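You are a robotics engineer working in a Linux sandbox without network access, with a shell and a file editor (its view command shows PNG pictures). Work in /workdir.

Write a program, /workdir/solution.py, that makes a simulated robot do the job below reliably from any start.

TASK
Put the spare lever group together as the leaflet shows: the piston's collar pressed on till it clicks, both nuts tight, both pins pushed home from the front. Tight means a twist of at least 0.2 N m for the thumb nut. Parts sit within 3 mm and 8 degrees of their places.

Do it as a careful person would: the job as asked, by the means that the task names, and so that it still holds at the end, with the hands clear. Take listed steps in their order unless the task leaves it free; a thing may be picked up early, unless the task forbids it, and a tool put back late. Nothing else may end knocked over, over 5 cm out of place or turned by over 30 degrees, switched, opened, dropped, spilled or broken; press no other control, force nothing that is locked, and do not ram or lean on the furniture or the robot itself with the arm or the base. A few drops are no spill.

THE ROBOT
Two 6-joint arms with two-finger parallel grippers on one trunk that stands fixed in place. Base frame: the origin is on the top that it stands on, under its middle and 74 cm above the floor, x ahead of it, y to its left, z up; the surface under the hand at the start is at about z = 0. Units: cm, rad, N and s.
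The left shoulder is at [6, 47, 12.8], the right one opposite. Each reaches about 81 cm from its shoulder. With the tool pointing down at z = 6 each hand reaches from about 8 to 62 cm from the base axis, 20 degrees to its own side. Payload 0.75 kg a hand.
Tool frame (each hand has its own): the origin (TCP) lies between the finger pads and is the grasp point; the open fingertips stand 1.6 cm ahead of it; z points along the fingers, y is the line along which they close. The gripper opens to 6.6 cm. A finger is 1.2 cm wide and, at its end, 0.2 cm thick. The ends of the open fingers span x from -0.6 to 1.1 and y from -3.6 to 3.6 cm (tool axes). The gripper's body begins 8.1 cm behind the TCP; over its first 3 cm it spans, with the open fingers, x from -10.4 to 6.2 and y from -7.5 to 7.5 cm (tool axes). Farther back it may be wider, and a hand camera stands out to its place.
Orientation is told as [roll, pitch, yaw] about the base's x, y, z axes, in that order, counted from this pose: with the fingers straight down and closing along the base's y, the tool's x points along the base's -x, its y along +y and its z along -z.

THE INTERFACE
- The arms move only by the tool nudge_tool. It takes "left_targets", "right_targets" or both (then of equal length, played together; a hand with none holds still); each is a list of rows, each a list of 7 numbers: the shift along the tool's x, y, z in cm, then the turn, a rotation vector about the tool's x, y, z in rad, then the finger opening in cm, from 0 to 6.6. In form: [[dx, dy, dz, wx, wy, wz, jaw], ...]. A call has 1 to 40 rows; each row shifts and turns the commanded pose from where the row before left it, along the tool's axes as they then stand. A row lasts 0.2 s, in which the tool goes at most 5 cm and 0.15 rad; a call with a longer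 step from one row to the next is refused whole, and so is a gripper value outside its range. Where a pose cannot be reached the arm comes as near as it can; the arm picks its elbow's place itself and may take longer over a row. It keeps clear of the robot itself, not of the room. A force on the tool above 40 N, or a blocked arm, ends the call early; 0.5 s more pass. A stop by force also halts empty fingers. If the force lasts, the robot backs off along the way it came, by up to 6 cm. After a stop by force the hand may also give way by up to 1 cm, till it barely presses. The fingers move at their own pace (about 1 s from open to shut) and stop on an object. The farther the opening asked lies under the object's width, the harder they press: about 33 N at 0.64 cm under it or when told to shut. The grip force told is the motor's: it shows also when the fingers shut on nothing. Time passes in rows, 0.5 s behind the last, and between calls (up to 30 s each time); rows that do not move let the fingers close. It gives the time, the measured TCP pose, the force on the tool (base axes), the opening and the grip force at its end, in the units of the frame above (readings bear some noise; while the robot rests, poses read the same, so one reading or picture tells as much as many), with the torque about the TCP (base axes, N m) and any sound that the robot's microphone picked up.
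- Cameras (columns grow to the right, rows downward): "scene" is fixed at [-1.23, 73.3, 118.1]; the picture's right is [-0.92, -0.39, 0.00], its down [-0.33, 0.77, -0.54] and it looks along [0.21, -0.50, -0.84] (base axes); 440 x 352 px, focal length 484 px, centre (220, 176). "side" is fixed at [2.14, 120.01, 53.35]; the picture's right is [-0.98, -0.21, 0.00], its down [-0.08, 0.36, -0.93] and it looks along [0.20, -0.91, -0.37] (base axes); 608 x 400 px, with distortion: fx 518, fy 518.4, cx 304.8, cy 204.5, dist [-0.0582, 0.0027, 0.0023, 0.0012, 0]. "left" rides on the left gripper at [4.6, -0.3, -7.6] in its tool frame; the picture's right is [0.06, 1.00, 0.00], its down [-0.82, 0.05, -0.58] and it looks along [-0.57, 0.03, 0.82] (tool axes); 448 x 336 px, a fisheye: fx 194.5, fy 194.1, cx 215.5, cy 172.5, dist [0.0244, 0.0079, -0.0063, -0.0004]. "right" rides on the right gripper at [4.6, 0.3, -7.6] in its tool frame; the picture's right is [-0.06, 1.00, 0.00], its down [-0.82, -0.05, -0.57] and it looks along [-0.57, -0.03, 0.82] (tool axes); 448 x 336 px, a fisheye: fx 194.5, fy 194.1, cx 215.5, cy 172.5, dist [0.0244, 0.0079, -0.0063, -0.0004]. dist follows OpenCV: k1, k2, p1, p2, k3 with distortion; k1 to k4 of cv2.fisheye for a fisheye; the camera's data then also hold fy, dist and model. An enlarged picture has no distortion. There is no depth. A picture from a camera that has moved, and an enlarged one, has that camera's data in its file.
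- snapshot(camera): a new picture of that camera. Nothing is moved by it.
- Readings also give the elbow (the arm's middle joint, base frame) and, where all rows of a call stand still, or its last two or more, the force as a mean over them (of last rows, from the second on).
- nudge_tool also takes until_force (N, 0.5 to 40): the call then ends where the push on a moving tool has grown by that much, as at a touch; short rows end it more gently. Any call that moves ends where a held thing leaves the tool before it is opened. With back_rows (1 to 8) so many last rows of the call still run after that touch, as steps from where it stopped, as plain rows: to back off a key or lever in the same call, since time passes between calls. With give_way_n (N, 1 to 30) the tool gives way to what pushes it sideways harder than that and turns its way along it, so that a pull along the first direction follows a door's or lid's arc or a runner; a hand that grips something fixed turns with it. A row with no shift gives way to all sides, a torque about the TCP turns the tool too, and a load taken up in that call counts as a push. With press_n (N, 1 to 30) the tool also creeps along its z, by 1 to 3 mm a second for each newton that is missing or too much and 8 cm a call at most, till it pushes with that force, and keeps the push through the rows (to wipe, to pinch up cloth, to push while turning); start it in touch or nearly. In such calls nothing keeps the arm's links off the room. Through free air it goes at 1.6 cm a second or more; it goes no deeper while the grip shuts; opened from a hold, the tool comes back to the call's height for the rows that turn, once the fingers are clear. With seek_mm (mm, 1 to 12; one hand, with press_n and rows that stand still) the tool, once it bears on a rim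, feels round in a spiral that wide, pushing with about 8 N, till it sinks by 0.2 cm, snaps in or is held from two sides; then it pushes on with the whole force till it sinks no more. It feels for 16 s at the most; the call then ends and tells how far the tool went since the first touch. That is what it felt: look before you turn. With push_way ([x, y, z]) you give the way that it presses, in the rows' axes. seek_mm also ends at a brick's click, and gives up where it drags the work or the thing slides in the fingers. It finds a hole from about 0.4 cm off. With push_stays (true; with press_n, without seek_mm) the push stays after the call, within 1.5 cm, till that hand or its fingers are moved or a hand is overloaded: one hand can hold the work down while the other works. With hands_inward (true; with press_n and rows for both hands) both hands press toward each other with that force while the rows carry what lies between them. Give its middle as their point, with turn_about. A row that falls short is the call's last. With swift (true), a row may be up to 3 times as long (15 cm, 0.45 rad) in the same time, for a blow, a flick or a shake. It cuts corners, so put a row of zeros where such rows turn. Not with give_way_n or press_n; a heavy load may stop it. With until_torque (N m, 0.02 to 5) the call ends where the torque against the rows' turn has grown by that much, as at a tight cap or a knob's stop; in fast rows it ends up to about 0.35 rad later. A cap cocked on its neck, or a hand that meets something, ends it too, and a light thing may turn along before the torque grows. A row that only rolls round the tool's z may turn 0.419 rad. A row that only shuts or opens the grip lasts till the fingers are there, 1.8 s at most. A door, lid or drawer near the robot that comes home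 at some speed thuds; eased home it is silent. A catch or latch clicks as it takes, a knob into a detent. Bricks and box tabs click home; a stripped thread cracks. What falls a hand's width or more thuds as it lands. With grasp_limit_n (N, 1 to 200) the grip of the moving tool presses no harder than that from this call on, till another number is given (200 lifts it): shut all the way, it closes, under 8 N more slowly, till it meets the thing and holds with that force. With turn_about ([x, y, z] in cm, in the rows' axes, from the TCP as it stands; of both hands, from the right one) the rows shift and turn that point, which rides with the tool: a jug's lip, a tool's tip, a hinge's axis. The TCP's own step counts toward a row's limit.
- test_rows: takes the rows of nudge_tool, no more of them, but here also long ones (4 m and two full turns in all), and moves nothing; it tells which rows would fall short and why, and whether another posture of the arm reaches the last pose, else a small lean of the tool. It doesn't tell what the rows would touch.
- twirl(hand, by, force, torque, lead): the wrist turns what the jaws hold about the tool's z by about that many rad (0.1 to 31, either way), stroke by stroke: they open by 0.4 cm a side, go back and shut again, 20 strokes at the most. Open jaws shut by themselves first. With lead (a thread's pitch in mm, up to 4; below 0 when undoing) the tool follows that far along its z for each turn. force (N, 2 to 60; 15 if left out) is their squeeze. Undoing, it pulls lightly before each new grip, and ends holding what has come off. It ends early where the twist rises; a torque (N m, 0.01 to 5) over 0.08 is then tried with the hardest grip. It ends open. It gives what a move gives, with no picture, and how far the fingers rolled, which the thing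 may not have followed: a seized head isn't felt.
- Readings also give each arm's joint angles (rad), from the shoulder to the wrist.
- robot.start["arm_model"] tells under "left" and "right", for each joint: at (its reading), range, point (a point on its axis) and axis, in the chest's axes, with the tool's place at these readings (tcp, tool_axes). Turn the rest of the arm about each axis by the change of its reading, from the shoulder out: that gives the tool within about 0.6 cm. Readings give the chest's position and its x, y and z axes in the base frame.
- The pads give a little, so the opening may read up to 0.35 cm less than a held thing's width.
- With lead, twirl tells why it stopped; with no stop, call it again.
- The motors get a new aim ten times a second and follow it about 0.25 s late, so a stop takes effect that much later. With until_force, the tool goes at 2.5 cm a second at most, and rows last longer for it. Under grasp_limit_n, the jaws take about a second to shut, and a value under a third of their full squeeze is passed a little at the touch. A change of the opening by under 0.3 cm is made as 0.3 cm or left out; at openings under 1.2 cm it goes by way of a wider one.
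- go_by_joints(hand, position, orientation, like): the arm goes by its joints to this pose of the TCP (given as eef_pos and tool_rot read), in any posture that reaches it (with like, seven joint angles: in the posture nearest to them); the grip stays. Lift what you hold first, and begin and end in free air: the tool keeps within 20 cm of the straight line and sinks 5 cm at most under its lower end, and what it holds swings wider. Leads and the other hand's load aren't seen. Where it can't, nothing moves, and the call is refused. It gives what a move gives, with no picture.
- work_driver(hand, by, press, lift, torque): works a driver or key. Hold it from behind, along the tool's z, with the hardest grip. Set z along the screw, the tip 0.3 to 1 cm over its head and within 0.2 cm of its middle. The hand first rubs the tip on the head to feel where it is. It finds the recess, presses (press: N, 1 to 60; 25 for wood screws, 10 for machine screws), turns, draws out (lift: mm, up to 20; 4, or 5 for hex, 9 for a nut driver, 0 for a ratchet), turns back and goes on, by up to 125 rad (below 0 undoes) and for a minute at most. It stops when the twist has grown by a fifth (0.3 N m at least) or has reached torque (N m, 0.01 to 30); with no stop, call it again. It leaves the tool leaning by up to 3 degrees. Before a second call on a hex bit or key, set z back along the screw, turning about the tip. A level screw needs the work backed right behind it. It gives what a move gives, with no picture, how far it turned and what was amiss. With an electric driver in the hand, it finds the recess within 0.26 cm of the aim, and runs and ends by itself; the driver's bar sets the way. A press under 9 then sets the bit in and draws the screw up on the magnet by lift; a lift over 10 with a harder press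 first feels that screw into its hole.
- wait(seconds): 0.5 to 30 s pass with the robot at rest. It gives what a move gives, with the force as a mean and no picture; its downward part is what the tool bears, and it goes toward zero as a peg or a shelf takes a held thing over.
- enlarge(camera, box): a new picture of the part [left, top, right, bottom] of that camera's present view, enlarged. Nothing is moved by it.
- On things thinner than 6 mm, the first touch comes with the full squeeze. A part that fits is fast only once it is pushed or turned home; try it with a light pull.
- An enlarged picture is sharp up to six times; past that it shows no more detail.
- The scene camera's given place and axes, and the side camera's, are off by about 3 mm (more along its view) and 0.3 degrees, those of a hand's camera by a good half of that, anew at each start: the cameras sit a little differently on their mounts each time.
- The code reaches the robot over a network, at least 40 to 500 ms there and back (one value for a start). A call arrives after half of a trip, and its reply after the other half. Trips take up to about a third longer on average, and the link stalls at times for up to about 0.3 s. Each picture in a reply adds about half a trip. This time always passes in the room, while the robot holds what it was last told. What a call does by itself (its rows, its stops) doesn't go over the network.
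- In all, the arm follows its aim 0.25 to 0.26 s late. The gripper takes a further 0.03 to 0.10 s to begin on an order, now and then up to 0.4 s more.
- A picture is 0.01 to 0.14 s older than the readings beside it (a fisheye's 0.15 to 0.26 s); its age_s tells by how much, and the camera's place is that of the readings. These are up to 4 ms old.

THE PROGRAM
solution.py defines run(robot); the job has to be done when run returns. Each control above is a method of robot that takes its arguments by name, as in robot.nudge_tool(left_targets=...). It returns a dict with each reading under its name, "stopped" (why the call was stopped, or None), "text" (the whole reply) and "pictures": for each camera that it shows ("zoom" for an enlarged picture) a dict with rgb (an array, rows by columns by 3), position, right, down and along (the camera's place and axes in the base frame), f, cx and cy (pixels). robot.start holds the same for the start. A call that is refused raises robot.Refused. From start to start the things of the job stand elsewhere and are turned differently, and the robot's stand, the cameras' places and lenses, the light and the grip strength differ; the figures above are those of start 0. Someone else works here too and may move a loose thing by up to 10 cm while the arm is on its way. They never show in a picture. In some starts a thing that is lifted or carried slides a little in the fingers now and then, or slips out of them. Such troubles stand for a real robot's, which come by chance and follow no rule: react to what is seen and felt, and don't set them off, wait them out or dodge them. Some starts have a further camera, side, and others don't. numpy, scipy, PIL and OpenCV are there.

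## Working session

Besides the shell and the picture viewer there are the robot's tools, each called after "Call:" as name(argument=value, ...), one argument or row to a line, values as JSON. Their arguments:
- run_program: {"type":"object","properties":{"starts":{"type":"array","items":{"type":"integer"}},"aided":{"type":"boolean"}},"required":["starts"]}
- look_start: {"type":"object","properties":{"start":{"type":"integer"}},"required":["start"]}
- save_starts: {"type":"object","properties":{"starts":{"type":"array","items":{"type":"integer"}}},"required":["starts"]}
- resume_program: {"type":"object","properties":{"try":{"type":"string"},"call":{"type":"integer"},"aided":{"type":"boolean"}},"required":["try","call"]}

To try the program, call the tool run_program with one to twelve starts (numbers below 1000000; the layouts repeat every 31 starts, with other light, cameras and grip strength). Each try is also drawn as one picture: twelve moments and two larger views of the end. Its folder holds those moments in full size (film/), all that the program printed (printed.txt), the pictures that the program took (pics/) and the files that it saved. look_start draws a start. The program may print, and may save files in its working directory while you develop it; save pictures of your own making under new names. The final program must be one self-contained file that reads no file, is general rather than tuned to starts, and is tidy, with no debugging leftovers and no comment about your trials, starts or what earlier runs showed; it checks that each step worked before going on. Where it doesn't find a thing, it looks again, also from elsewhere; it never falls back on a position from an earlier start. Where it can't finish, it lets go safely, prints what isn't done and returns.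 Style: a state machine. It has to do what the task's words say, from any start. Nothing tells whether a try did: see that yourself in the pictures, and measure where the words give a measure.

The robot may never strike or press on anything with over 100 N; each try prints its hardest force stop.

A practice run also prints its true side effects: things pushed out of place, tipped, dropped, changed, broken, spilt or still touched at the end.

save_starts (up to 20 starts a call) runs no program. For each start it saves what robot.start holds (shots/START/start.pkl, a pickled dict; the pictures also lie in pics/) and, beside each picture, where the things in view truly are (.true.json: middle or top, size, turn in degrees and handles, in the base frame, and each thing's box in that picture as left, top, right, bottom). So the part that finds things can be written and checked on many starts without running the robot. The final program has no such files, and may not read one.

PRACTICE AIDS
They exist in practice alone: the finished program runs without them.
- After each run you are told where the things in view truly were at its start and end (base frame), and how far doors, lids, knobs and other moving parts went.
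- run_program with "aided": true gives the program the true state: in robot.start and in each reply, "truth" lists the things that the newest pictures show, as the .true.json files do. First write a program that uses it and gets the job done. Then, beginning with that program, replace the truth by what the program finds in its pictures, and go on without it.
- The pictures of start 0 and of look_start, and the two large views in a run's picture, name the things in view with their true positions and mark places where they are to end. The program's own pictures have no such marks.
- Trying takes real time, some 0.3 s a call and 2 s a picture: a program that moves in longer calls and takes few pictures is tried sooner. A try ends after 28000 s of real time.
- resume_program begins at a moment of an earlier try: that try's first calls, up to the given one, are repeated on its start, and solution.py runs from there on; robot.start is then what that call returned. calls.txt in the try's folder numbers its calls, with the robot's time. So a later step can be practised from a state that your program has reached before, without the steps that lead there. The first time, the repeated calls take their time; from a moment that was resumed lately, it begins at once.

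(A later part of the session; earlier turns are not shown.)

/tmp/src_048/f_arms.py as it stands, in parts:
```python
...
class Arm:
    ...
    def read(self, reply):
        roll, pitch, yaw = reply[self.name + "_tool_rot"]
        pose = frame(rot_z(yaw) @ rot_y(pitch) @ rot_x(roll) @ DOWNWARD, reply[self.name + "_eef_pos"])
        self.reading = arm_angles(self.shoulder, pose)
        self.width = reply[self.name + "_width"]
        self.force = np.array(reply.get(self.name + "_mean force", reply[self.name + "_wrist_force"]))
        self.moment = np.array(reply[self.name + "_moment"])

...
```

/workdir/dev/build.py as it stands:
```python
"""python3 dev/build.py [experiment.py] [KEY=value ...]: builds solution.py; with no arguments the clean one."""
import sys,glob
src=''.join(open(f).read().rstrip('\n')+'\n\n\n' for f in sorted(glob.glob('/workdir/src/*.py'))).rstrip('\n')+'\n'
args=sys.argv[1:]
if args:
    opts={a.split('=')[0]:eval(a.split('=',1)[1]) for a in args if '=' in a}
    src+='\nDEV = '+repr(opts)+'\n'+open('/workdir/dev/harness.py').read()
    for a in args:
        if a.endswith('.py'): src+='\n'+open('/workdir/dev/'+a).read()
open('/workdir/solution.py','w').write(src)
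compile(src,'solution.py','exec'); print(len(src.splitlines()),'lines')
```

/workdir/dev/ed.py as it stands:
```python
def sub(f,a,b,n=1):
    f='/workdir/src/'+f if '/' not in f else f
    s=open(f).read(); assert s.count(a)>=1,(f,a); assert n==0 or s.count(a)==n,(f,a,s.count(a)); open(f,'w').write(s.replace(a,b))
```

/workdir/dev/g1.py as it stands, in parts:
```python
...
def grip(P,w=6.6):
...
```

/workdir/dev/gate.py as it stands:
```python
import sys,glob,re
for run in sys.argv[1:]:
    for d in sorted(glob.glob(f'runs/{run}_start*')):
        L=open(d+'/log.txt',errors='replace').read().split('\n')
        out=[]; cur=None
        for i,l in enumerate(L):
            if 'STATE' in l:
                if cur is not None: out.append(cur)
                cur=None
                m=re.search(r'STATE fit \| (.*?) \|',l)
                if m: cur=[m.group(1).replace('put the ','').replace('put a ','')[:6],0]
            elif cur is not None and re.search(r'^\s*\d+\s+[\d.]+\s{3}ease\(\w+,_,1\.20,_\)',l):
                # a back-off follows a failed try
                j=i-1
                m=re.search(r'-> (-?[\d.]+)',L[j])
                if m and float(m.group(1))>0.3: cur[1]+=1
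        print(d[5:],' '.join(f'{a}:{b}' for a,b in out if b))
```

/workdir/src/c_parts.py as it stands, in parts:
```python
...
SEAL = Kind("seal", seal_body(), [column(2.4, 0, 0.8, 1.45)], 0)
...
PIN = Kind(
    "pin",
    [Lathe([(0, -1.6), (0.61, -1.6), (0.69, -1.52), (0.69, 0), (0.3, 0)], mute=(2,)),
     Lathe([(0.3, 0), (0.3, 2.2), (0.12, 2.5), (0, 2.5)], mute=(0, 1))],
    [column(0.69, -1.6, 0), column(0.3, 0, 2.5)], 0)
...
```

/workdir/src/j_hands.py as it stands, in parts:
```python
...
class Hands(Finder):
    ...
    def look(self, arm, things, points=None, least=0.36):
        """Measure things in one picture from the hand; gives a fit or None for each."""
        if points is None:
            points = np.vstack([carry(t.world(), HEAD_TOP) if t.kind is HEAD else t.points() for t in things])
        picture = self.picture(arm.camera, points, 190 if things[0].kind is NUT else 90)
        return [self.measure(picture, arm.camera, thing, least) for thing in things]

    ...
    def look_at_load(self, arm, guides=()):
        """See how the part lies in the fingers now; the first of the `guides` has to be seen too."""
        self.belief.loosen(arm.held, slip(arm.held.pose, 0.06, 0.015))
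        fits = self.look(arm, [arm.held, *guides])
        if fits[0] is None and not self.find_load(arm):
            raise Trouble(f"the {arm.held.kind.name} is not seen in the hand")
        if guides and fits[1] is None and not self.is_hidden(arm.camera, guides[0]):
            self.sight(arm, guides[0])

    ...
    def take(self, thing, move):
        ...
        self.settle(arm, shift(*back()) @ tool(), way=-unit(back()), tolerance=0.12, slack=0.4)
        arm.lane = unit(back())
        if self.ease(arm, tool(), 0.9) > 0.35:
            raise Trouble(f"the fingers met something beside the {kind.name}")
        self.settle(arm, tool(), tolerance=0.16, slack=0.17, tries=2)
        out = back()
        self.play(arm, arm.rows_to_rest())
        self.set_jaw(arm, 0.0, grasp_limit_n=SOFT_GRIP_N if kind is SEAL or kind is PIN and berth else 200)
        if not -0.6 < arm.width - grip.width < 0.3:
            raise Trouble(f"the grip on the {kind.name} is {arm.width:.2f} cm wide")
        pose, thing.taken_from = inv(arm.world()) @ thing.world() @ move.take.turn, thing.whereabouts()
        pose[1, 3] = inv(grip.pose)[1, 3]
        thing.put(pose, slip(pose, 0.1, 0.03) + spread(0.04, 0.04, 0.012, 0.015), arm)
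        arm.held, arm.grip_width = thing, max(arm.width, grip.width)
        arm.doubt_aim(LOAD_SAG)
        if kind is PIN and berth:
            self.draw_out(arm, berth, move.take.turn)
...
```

```bash
cd /workdir && python3 - <<'EOF'
exec(open('dev/ed.py').read())
sub('j_hands.py', '''        fits = self.look(arm, [arm.held, *guides])
''', '''        groups = [[arm.held], guides] if arm.held.kind is PIN else [[arm.held, *guides]]  # a pin is too thin for a wide view
        fits = [fit for things in groups if things for fit in self.look(arm, things)]
''')
sub('j_hands.py', '''        if not -0.6 < arm.width - grip.width < 0.3:''', '''        if not -(0.8 if kind is SEAL else 0.6) < arm.width - grip.width < 0.3:''')
EOF
for s in 064_start218 063_start206 063_start211 063_start203 063_start210; do echo $s $(grep -a 'CHECKPOINT 16' runs/$s/log.txt); done
python3 dev/build.py x7.py tries=5 stop=18 from_="'/workdir/runs/064_start218/ck_16.pkl'"
```

```text
064_start218 703 1134.0 CHECKPOINT 16 703
063_start206 701 1322.0 CHECKPOINT 16 701
063_start211 931 1550.2 CHECKPOINT 16 931
063_start203 753 1328.2 CHECKPOINT 16 753
063_start210 841 1652.8 CHECKPOINT 16 841
2984 lines
```

Call:
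resume_program(
  try="064_start218",
  call=703,
  aided=true,
)

```text
start 218: the program ran to its end; ended at 1248 s after 87 calls; force stops 0; side effects: none; picture: runs/065_start218/film.png
truly, at the start (base frame, cm): spare group head middle [23.4, 9.0, 7.9], turned -102.0 degrees; cylinder liner middle [47.9, 23.4, 3.2], turned -120.0 degrees; piston middle [44.1, 35.9, 6.4], turned -99.0 degrees; piston seal middle [35.8, 41.3, 0.4], turned -61.0 degrees; piston seal middle [41.5, 12.2, 0.4], turned -152.0 degrees; spacer ring middle [25.0, 39.7, 0.4], turned 92.0 degrees; cylinder cover middle [36.4, -17.5, 2.3], turned -124.0 degrees; hand lever middle [42.3, -29.3, 3.9], turned -124.0 degrees; cross pin middle [33.5, -27.0, 3.4], turned -124.0 degrees; cross pin middle [30.7, -31.1, 3.4], turned -124.0 degrees; piston collar middle [37.1, 26.4, 0.8], turned -92.0 degrees; thumb nut middle [25.6, -21.1, 1.6], turned -124.0 degrees; thumb nut middle [20.6, -26.3, 1.6], turned 165.0 degrees; parts board middle [34.8, -24.3, 2.4], turned -124.0 degrees; lever group leaflet middle [64.2, 3.4, 13.3], turned -90.0 degrees; mill crank middle [41.6, 49.2, 16.3], turned -90.0 degrees
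truly, at the end (base frame, cm): spare group head middle [23.4, 8.9, 7.9], turned -102.0 degrees; cylinder liner middle [24.3, 12.8, 6.4], turned -116.0 degrees; piston middle [24.3, 12.8, 9.4], turned -102.0 degrees; piston seal middle [24.3, 12.8, 5.8], turned -28.0 degrees; piston seal middle [24.3, 12.8, 4.2], turned 104.0 degrees; spacer ring middle [24.3, 12.8, 5.0], turned 77.0 degrees; cylinder cover middle [24.2, 12.8, 10.1], turned 78.0 degrees; hand lever middle [23.2, 7.5, 14.8], turned -102.0 degrees; cross pin middle [24.6, 17.6, 14.8], turned -96.0 degrees; cross pin middle [23.8, 12.9, 14.8], turned -100.0 degrees; piston collar middle [24.3, 12.8, 7.1], turned -128.0 degrees; thumb nut middle [19.8, 13.8, 11.4], turned -123.0 degrees; thumb nut middle [28.8, 11.9, 11.4], turned -118.0 degrees; mill crank middle [41.6, 49.2, 16.3], turned -90.0 degrees; crank nut middle [41.6, 53.4, 16.3], turned -90.0 degrees; mill hopper middle [41.6, 53.4, 11.5], turned -90.0 degrees
[790] Not done: push a pin home; push a pin home
calls 790 t 1246.9 real 596 cpu 11
```

```bash
cd /workdir && grep -aE 'see (pin|lever)|->|PRINT|PLAN|STATE' runs/065_start218/log.txt | cut -c1-190 | head -70; python3 dev/gate.py 065
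```

```text
 703    0.0  STATE fetch | put a pin in | real 534 cpu 1
 709 1142.6      see pin OK score 0.74 n 107 chi 2.4 off [-0.   -0.01  0.03] [ 1.  -0.1  0.1] sd 0.12 err [ 0.12 -0.14 -0.04] tilt 89.5/91 yaw -124.0/-124.0 cpu 0.1
 711 1145.0      see pin OK score 0.75 n 124 chi 3.4 off [ 0.   -0.01  0.02] [ 1.3 -0.1  0. ] sd 0.11 err [ 0.12 -0.14 -0.05] tilt 89.3/91 yaw -124.0/-124.0 cpu 0.1
 714 1149.3    -> 0.03
 718 1154.3     -> -0.05
 719 1154.3      see pin OK score 0.61 n 66 chi 1.2 off [-0.   -0.02 -0.02] [-3.2  0.4 -0.5] sd 0.16 err [ 0.1  -0.2  -0.12] tilt 92.6/90 yaw -34.1/-123.0 cpu 0.0
 721 1157.5     -> -0.02
 722 1157.5      see pin OK score 0.55 n 80 chi 0.5 off [ 0.02 -0.01  0.05] [-1.7 -0.   0.4] sd 0.15 err [ 0.15 -0.18 -0.14] tilt 94.3/90 yaw -34.6/-124.0 cpu 0.0
 725 1161.4     -> -0.01
 726 1161.4      see pin OK score 0.56 n 94 chi 0.6 off [ 0.    0.01 -0.08] [ 0.7 -0.2  0.6] sd 0.14 err [ 0.11 -0.14 -0.11] tilt 93.6/90 yaw -35.1/-124.0 cpu 0.0
 729 1165.3     see pin OK score 0.59 n 263 chi 4.4 off [-0.02  0.   -0.11] [ 2.9  0.1 -0.6] sd 0.09 err [ 0.09 -0.17  0.01] tilt 91.2/90 yaw -35.0/-124.0 cpu 0.1
 729 1165.3  PLAN right cost 1.55 grip 0.39 home
 729 1165.3  STATE fit | put a pin in | real 549 cpu 4
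 733 1175.2     see pin OK score 0.67 n 261 chi 0.4 off [-0.01  0.   -0.02] [ 0.5  0.1 -0.3] sd 0.07 err [ 0.42 -0.04 -0.08] tilt 88.4/92 yaw 31.7/-100.0 cpu 0.1
 734 1175.2     see lever OK score 0.81 n 457 chi 1.8 off [-0.07 -0.07  0.1 ] [-0.1 -0.3 -0. ] sd 0.16 err [ 0.29 -0.16  0.05] tilt 0.8/0 yaw -102.0/-102.0 cpu 0.4
 736 1177.7     see pin OK score 0.66 n 258 chi 0.1 off [-0. -0.  0.] [ 0.2  0.1 -0.2] sd 0.07 err [ 0.37 -0.08 -0.1 ] tilt 89.3/91 yaw 32.7/-101.0 cpu 0.1
 737 1177.7     see lever OK score 0.80 n 461 chi 0.9 off [0.   0.   0.03] [-0.1 -0.1  0.1] sd 0.05 err [ 0.27 -0.14  0.06] tilt 0.5/0 yaw -102.1/-102.0 cpu 0.2
 739 1180.9    -> 0.11
 741 1183.6    -> 0.10
 744 1187.9  STATE check | put a pin in | real 562 cpu 5
 745 1187.9    see lever OK score 0.76 n 437 chi 1.7 off [-0.07 -0.    0.04] [ 0.2 -0.1  0.2] sd 0.19 err [ 0.32 -0.07  0.07] tilt 0.5/0 yaw -102.0/-102.0 cpu 0.4
 746 1187.9    see lever OK score 0.79 n 463 chi 27.7 off [ 0.14 -0.04  0.11] [0.  0.1 0.1] sd 0.04 err [ 0.33 -0.06  0.02] tilt 0.4/0 yaw -102.1/-102.0 cpu 0.2
 746 1187.9    see pin OK score 0.81 n 89 chi 7.6 off [0.14 0.16 0.22] [ 4.2  0.3 -1.7] sd 0.24 err [ 0.36 -0.13 -0.18] tilt 85.7/94 yaw 30.8/-97.0 cpu 0.1
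 746 1187.9  STATE fetch | put a pin in | real 564 cpu 6
 752 1201.2      see pin OK score 0.68 n 107 chi 3.1 off [-0.04 -0.01  0.04] [ 0.9 -0.1  0.4] sd 0.12 err [ 0.05 -0.15 -0.06] tilt 89.5/91 yaw -124.2/-124.0 cpu 0.1
 754 1203.6      see pin OK score 0.55 n 137 chi 7.8 off [ 0.04  0.01 -0.1 ] [ 1.  -0.2  0.7] sd 0.11 err [ 0.06 -0.14 -0.02] tilt 89.3/91 yaw -124.3/-124.0 cpu 0.1
 758 1209.2    -> 0.03
 762 1214.6     -> -0.07
 763 1214.6      see pin OK score 0.64 n 63 chi 0.2 off [-0.   -0.03  0.07] [-0.5  0.1 -0.2] sd 0.16 err [ 0.1  -0.13 -0.1 ] tilt 90.1/91 yaw -49.4/-124.0 cpu 0.0
 765 1217.6     -> 0.04
 766 1217.6      see pin OK score 0.58 n 77 chi 0.1 off [ 0.   -0.01  0.05] [-0.7  0.   0.1] sd 0.15 err [ 0.07 -0.12 -0.17] tilt 91.0/90 yaw -49.7/-124.0 cpu 0.0
 769 1221.6     -> -0.03
 770 1221.6      see pin OK score 0.55 n 83 chi 0.1 off [ 0.01 -0.01  0.02] [-0.6  0.   0.1] sd 0.15 err [ 0.03 -0.06 -0.16] tilt 91.4/90 yaw -49.9/-125.0 cpu 0.0
 773 1225.5     see pin OK score 0.70 n 221 chi 8.4 off [-0.01  0.02 -0.21] [ 2.7 -0.3  0.6] sd 0.10 err [ 0.07 -0.1   0.04] tilt 89.3/90 yaw -49.7/-125.0 cpu 0.1
 773 1225.5  PLAN right cost 1.05 grip 0.14 home
 773 1225.5  STATE fit | put a pin in | real 581 cpu 9
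 777 1233.8     see pin OK score 0.78 n 221 chi 0.8 off [-0.01  0.   -0.04] [ 0.4 -0.2  0.4] sd 0.07 err [ 0.35 -0.04 -0.1 ] tilt 89.4/90 yaw 32.2/-102.0 cpu 0.1
 778 1233.8     see lever OK score 0.76 n 422 chi 0.7 off [ 0.02  0.02 -0.03] [0.2 0.1 0.2] sd 0.16 err [ 0.3  -0.07  0.03] tilt 0.5/0 yaw -102.3/-102.0 cpu 0.2
 780 1236.9     see pin OK score 0.68 n 221 chi 0.2 off [-0. -0. -0.] [ 0.2 -0.1  0.3] sd 0.07 err [ 0.39 -0.03 -0.05] tilt 89.6/89 yaw 31.8/-103.0 cpu 0.1
 781 1236.9     see lever OK score 0.65 n 422 chi 0.6 off [-0.01  0.   -0.02] [ 0.1 -0.   0.1] sd 0.05 err [ 0.29 -0.07  0.04] tilt 0.5/0 yaw -102.3/-102.0 cpu 0.3
 783 1240.1    -> -0.00
 785 1242.9    -> 0.03
 788 1246.9  STATE check | put a pin in | real 594 cpu 10
 789 1246.9    see lever OK score 0.75 n 474 chi 1.3 off [ 0.01 -0.02 -0.04] [-0.1  0.  -0. ] sd 0.05 err [ 0.28 -0.05  0.04] tilt 0.5/0 yaw -102.3/-102.0 cpu 0.1
 790 1246.9    see lever OK score 0.77 n 702 chi 1.2 off [ 0.03 -0.02  0.  ] [-0.1 -0.   0. ] sd 0.04 err [ 0.29 -0.06  0.03] tilt 0.5/0 yaw -102.2/-102.0 cpu 0.2
 790 1246.9    see pin OK score 0.74 n 91 chi 3.8 off [0.06 0.11 0.14] [ 4.   0.2 -1.9] sd 0.25 err [ 0.33 -0.02 -0.08] tilt 85.6/94 yaw 30.9/-100.0 cpu 0.2
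 790 1246.9  PRINT Not done: push a pin home; push a pin home
065_start218 
```

```bash
cd /workdir && sed -n '/^ *50[0-9] /,/^ *53[0-9] /p' runs/064_start217/log.txt | cut -c1-200 | head -60; echo ------; sed -n '/^ *28[0-9] /,/^ *30[0-9] /p' runs/064_start222/log.txt | cut -c1-220 | head -50
```

```text
 500  802.6    . nudge r 6  pos [31.81  1.12 14.02] F [ 3.2  2.7 13.7] M [-0.35  0.13  0.07] w 2.45 33.4  
 500  802.6    -> 0.10
 500  802.6   shove(right,_,0.40)
 501  804.5    . nudge r 6  pos [31.81  1.12 14.01] F [ 3.7  1.6 15.1] M [-0.35  0.1   0.07] w 2.45 32.9  
 501  804.5    -> 0.01
 502  805.4   . nudge r 1  pos [31.81  1.12 14.02] F [-3.  -4.9 -5. ] M [0.12 0.02 0.01] w 2.45 33.4  
 503  805.4     see thumb nut OK score 0.62 n 105 chi 0.5 off [-0.   -0.   -0.02] [ 1.8 -0.   0. ] sd 0.13 err [ 0.04  0.05 -0.01] tilt 1.4/0 yaw 103.4/-155.0 cpu 0.1
 503  805.4     see group head OK score 0.78 n 401 chi 1.0 off [-0.01  0.02  0.02] [-0.1 -0.   0. ] sd 0.05 err [-0.01 -0.1   0.03] tilt 0.1/0 yaw 89.3/89.0 cpu 0.1
 503  805.4  let_go(right,_,_)
 504  806.8   . nudge r 1  pos [31.81  1.13 14.06] F [-1.3 -3.4 -3. ] M [ 0.08 -0.03 -0.01] w 2.45 33.3  
 505  808.4   . nudge r 3 {'grasp_limit_n': 200} pos [31.83  1.13 14.09] F [-0.2 -0.5 -1.2] M [-0.08  0.07  0.04] w 3.43 0.0  
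 505  808.4   withdraw(right,_)
 506  810.5    . nudge r 7  pos [31.81  1.   18.83] F [ -7.  -10.6  -4.5] M [ 0.22 -0.02 -0.06] w 3.43 0.0  
 506  810.5  STATE check | start a thumb nut | real 573 cpu 54
 507  810.5    see group head OK score 0.77 n 525 chi 1.7 off [ 0.01 -0.   -0.05] [-0.   0.1  0. ] sd 0.06 err [-0.   -0.1   0.03] tilt 0.1/0 yaw 89.3/89.0 cpu 0.2
 507  810.5    see thumb nut OK score 0.69 n 96 chi 2.9 off [ 0.03 -0.03  0.1 ] [1.9 0.1 0.1] sd 0.25 err [ 0.03 -0.01 -0.07] tilt 1.2/0 yaw 104.3/-155.0 cpu 0.0
 507  810.5  CHECKPOINT 11 507
 507  810.5  STATE fasten | run a thumb nut down | real 574 cpu 54
 507  810.5  grasp_nut(thumb nut)
 508  812.5   . nudge l 2  pos [25.91 46.87 30.25] F [-0.5 -1.3 -0.1] M [ 0.01 -0.02 -0.01] w 3.26 0.1  
 508  812.5   approach(left,_)
 508  812.5    park(right)
 508  812.5     travel(right,_)
 509  819.3      . nudge r 30  pos [ 25.27 -46.54  29.85] F [6.5 1.4 3.5] M [ 0.02 -0.18  0.04] w 3.43 0.0  
 510  820.4      . nudge r 2  pos [ 25.51 -46.49  30.  ] F [-3.3 -0.5 -6.7] M [ 0.08 -0.13  0.01] w 3.43 0.1  
 510  820.4    travel(left,_,_)
 511  826.8     . nudge l 28  pos [33.53  4.17 19.49] F [-6.9 10.3 -3.7] M [0.11 0.2  0.02] w 3.26 0.1  
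 511  826.8     check_table(left)
 513  828.6     . nudge l 4  pos [31.49  2.4  18.33] F [-2.   4.2  0.4] M [ 0.14  0.18 -0.04] w 3.26 0.0  
 514  828.6     see group head OK score 0.81 n 344 chi 4.7 off [ 0.07 -0.01 -0.06] [0.2 0.  0.3] sd 0.16 err [ 0.04 -0.09  0.03] tilt 0.1/0 yaw 89.0/89.0 cpu 0.4
 514  828.6     see thumb nut OK score 0.71 n 84 chi 2.0 off [-0.03 -0.03  0.09] [0.8 0.9 0.6] sd 0.14 err [ 0.08 -0.02 -0.06] tilt 1.3/0 yaw 104.1/-155.0 cpu 0.0
 515  831.9   . nudge l 9  pos [31.51  1.73 15.78] F [ 0.9 -1.1  3.2] M [ 0.23  0.06 -0.02] w 3.26 0.1  
 516  833.0   . nudge l 2  pos [31.53  2.03 15.34] F [  8.2 -13.7   3.2] M [ 0.16  0.2  -0.03] w 3.26 0.1  
 516  833.0     settled across 0.07 along -0.21 turn 0.5 band [0.99 1.02 0.62 0.83 1.05 0.88]
 516  833.0   ease(left,_,0.90,_)
 517  834.5    . nudge l 4  pos [31.53  2.01 14.65] F [  7.8 -13.1   2.4] M [0.21 0.18 0.01] w 3.26 0.0  
 518  836.0    . nudge l 4  pos [31.51  1.91 14.27] F [  6.3 -10.6   2.1] M [ 0.21  0.05 -0.01] w 3.26 0.0  
 518  836.0    -> 0.52
 518  836.0  TRACE grasp_nut < turn_nut < fasten
 518  836.0  CHECKPOINT t518 518
 518  836.0  PRINT Trouble while trying to run a thumb nut down: the fingers met something beside the thumb nut
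 518  836.0  STATE recover | run a thumb nut down | real 587 cpu 55
 518  836.0  check_load(left,_)
 518  836.0  retreat(left)
 519  837.5   . nudge l 3 {'grasp_limit_n': 200} pos [31.49  1.94 14.11] F [  6.9 -10.3   2.6] M [ 0.14  0.18 -0.03] w 4.05 0.1  
 519  837.5   withdraw(left,_)
 520  840.4    . nudge l 11  pos [31.47  2.12 21.34] F [ 0.3 -1.9 -5. ] M [-0.19 -0.07  0.02] w 4.05 0.1  
 520  840.4  check_load(right,_)
 520  840.4  retreat(right)
 520  840.4  STATE fasten | run a thumb nut down | real 589 cpu 55
 520  840.4  grasp_nut(thumb nut)
 521  842.1   . nudge l 2  pos [31.49  2.14 21.44] F [ 2.3 -3.3 -2.5] M [-0.23 -0.03 -0.01] w 3.26 0.1  
 521  842.1   approach(left,_)
 521  842.1    park(right)
 521  842.1    travel(left,_,_)
 521  842.1     check_table(left)
 523  843.8     . nudge l 3  pos [31.52  1.93 18.67] F [-2.1  3.3  0.7] M [-0.02 -0.1   0.03] w 3.26 0.1  
 524  843.8     see group head OK score 0.79 n 317 chi 1.5 off [ 0.02 -0.04  0.01] [0.1 0.1 0.1] sd 0.12 err [ 0.07 -0.11  0.03] tilt 0.1/0 yaw 89.0/89.0 cpu 0.3
 524  843.8     see thumb nut OK score 0.74 n 82 chi 0.8 off [-0.01  0.    0.03] [0.4 0.6 0.4] sd 0.14 err [ 0.11 -0.02 -0.08] tilt 1.4/0 yaw 104.0/-155.0 cpu 0.0
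 525  847.1   . nudge l 10  pos [31.52  1.99 15.46] F [ 0.9 -1.5  3.8] M [0.17 0.11 0.  ] w 3.26 0.1  
------
 280  389.2     . nudge l 9  pos [31.14 26.11  7.96] F [ 3.2 -1.8  2.8] M [ 0.16  0.13 -0.06] w 5.99 0.2  
 280  389.2   sight(left,spacer ring)
 281  389.2      see spacer ring OK score 0.67 n 785 chi 0.7 off [-0.    0.04  0.06] [0.  0.1 0. ] sd 0.15 err [0.71 0.21 0.02] tilt 0.3/0 yaw -0.0/137.0 cpu 0.1
 282  391.6   . nudge l 7  pos [31.39 26.22  3.52] F [ 0.6 -2.1  2.6] M [ 0.06  0.19 -0.01] w 5.99 0.0  
 282  391.6     settled across 0.24 along 0.07 turn 0.4 band [1.22 0.91 1.   1.13 1.02 0.74]
 282  391.6   sight(left,spacer ring)
 283  391.6      see spacer ring OK score 0.70 n 900 chi 5.1 off [-0.03  0.01  0.09] [ 0.  -0.1 -0. ] sd 0.11 err [0.69 0.2  0.02] tilt 0.3/0 yaw -0.0/137.0 cpu 0.3
 284  393.1   . nudge l 2  pos [31.29 26.12  3.44] F [-2.9  1.8  2.5] M [ 0.13  0.06 -0.01] w 5.99 0.0  
 284  393.1     settled across 0.10 along 0.03 turn 0.3 band [1.23 0.91 1.   1.31 1.02 0.89]
 284  393.1   ease(left,_,0.90)
 285  394.9    . nudge l 6  pos [31.26 26.1   2.48] F [ 1.  -0.4  3. ] M [ 0.19  0.12 -0.02] w 5.99 0.0  
 285  394.9    -> 0.10
 285  394.9     settled across 0.06 along 0.10 turn 0.2 band [1.23 0.91 1.   1.31 1.02 0.89]
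 286  395.8   . nudge l 1  pos [31.2  26.12  2.5 ] F [-1.2  1.7 -1.5] M [-0.09 -0.19 -0.02] w 5.99 0.2  
 287  397.5   . nudge l 1 {'grasp_limit_n': 200} pos [31.2  26.13  2.52] F [ 0.  -0.3  0.2] M [0.11 0.04 0.  ] w 4.45 32.7  
 288  399.2   . nudge l 5  pos [31.23 26.21  4.91] F [-1.2  0.8 -5.8] M [-0.18 -0.17  0.02] w 4.45 33.1  
 289  399.2     see spacer ring OK score 0.72 n 900 chi 5.8 off [ 0.01 -0.31 -0.  ] [ 0.2 -0.3  0. ] sd 0.13 err [ 0.76  0.3  -0.02] tilt 0.3/0 yaw -45.2/145.0 cpu 0.2
 289  399.2  PLAN left cost 2.00 grip 1.14 home
 289  399.2  STATE fit | put the spacer ring on | real 377 cpu 57
 289  399.2  bring(left,_,_)
 289  399.2   approach(left,_)
 289  399.2    park(right)
 289  399.2    travel(left,_,_)
 290  403.1     . nudge l 40  pos [26.22 30.29 22.56] F [-0.7 -1.  -0.6] M [ 0.12  0.05 -0.01] w 0.0 26.0 ['heard: thud', 'stopped in row 11 (left hand): the held thing left the tool; the commanded pose is now the measur
 290  403.1  TRACE play < drive < travel < approach < bring < fit
 290  403.1  CHECKPOINT t290 290
 290  403.1  PRINT Trouble while trying to put the spacer ring on: the left arm stopped in row 11 (left hand): the held thing left the tool; the commanded pose is now the measured one
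 290  403.1  STATE recover | put the spacer ring on | real 379 cpu 57
 290  403.1  check_load(left,_)
 291  404.3   . nudge l 3  pos [26.22 30.29 22.56] F [-0.8  1.2  0.1] M [0.12 0.03 0.  ] w 0.0 25.6  
 291  404.3  retreat(left)
 292  405.8   . nudge l 3 {'grasp_limit_n': 200} pos [26.23 30.29 22.56] F [-0.2  0.9  0.2] M [0.1  0.01 0.02] w 0.81 0.1  
 292  405.8   withdraw(left,_)
 293  407.4   . nudge l 6  pos [26.47 30.42 26.41] F [-3.3  2.8 -5.5] M [-0.12 -0.16  0.01] w 0.81 0.1  
 293  407.4  TRACE play < retreat < recover
 293  407.4  CHECKPOINT t293 293
 293  407.4  PRINT Trouble while trying to put the spacer ring on: the left arm fell short
 293  407.4  STATE recover | put the spacer ring on | real 380 cpu 57
 293  407.4  check_load(left,_)
 293  407.4  retreat(left)
 293  407.4  check_load(right,_)
 293  407.4  retreat(right)
 293  407.4  STATE search | put the spacer ring on | real 380 cpu 57
 293  407.4  search()
 294  409.4   . nudge l 3  pos [26.5  30.44 26.52] F [-3.6  1.6 -4. ] M [-0.09  0.    0.  ] w 6.61 0.0  
 295  410.9   . nudge r 3  pos [ 25.26 -47.95  30.14] F [ 0.3 -1.1 -0.8] M [ 0.03  0.01 -0.02] w 6.58 0.0  
 295  410.9   search_with(left)
 296  410.9    seen_at_haunt(left,spacer ring)
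 296  410.9     -> False
 296  410.9    spot(left,spacer ring,_)
```

```bash
cd /workdir && python3 dev/build.py x7.py tries=5 ck=1; df -h /workdir | tail -1
```

```text
2984 lines
/dev/vda        252G   26G   57G  31% /
```

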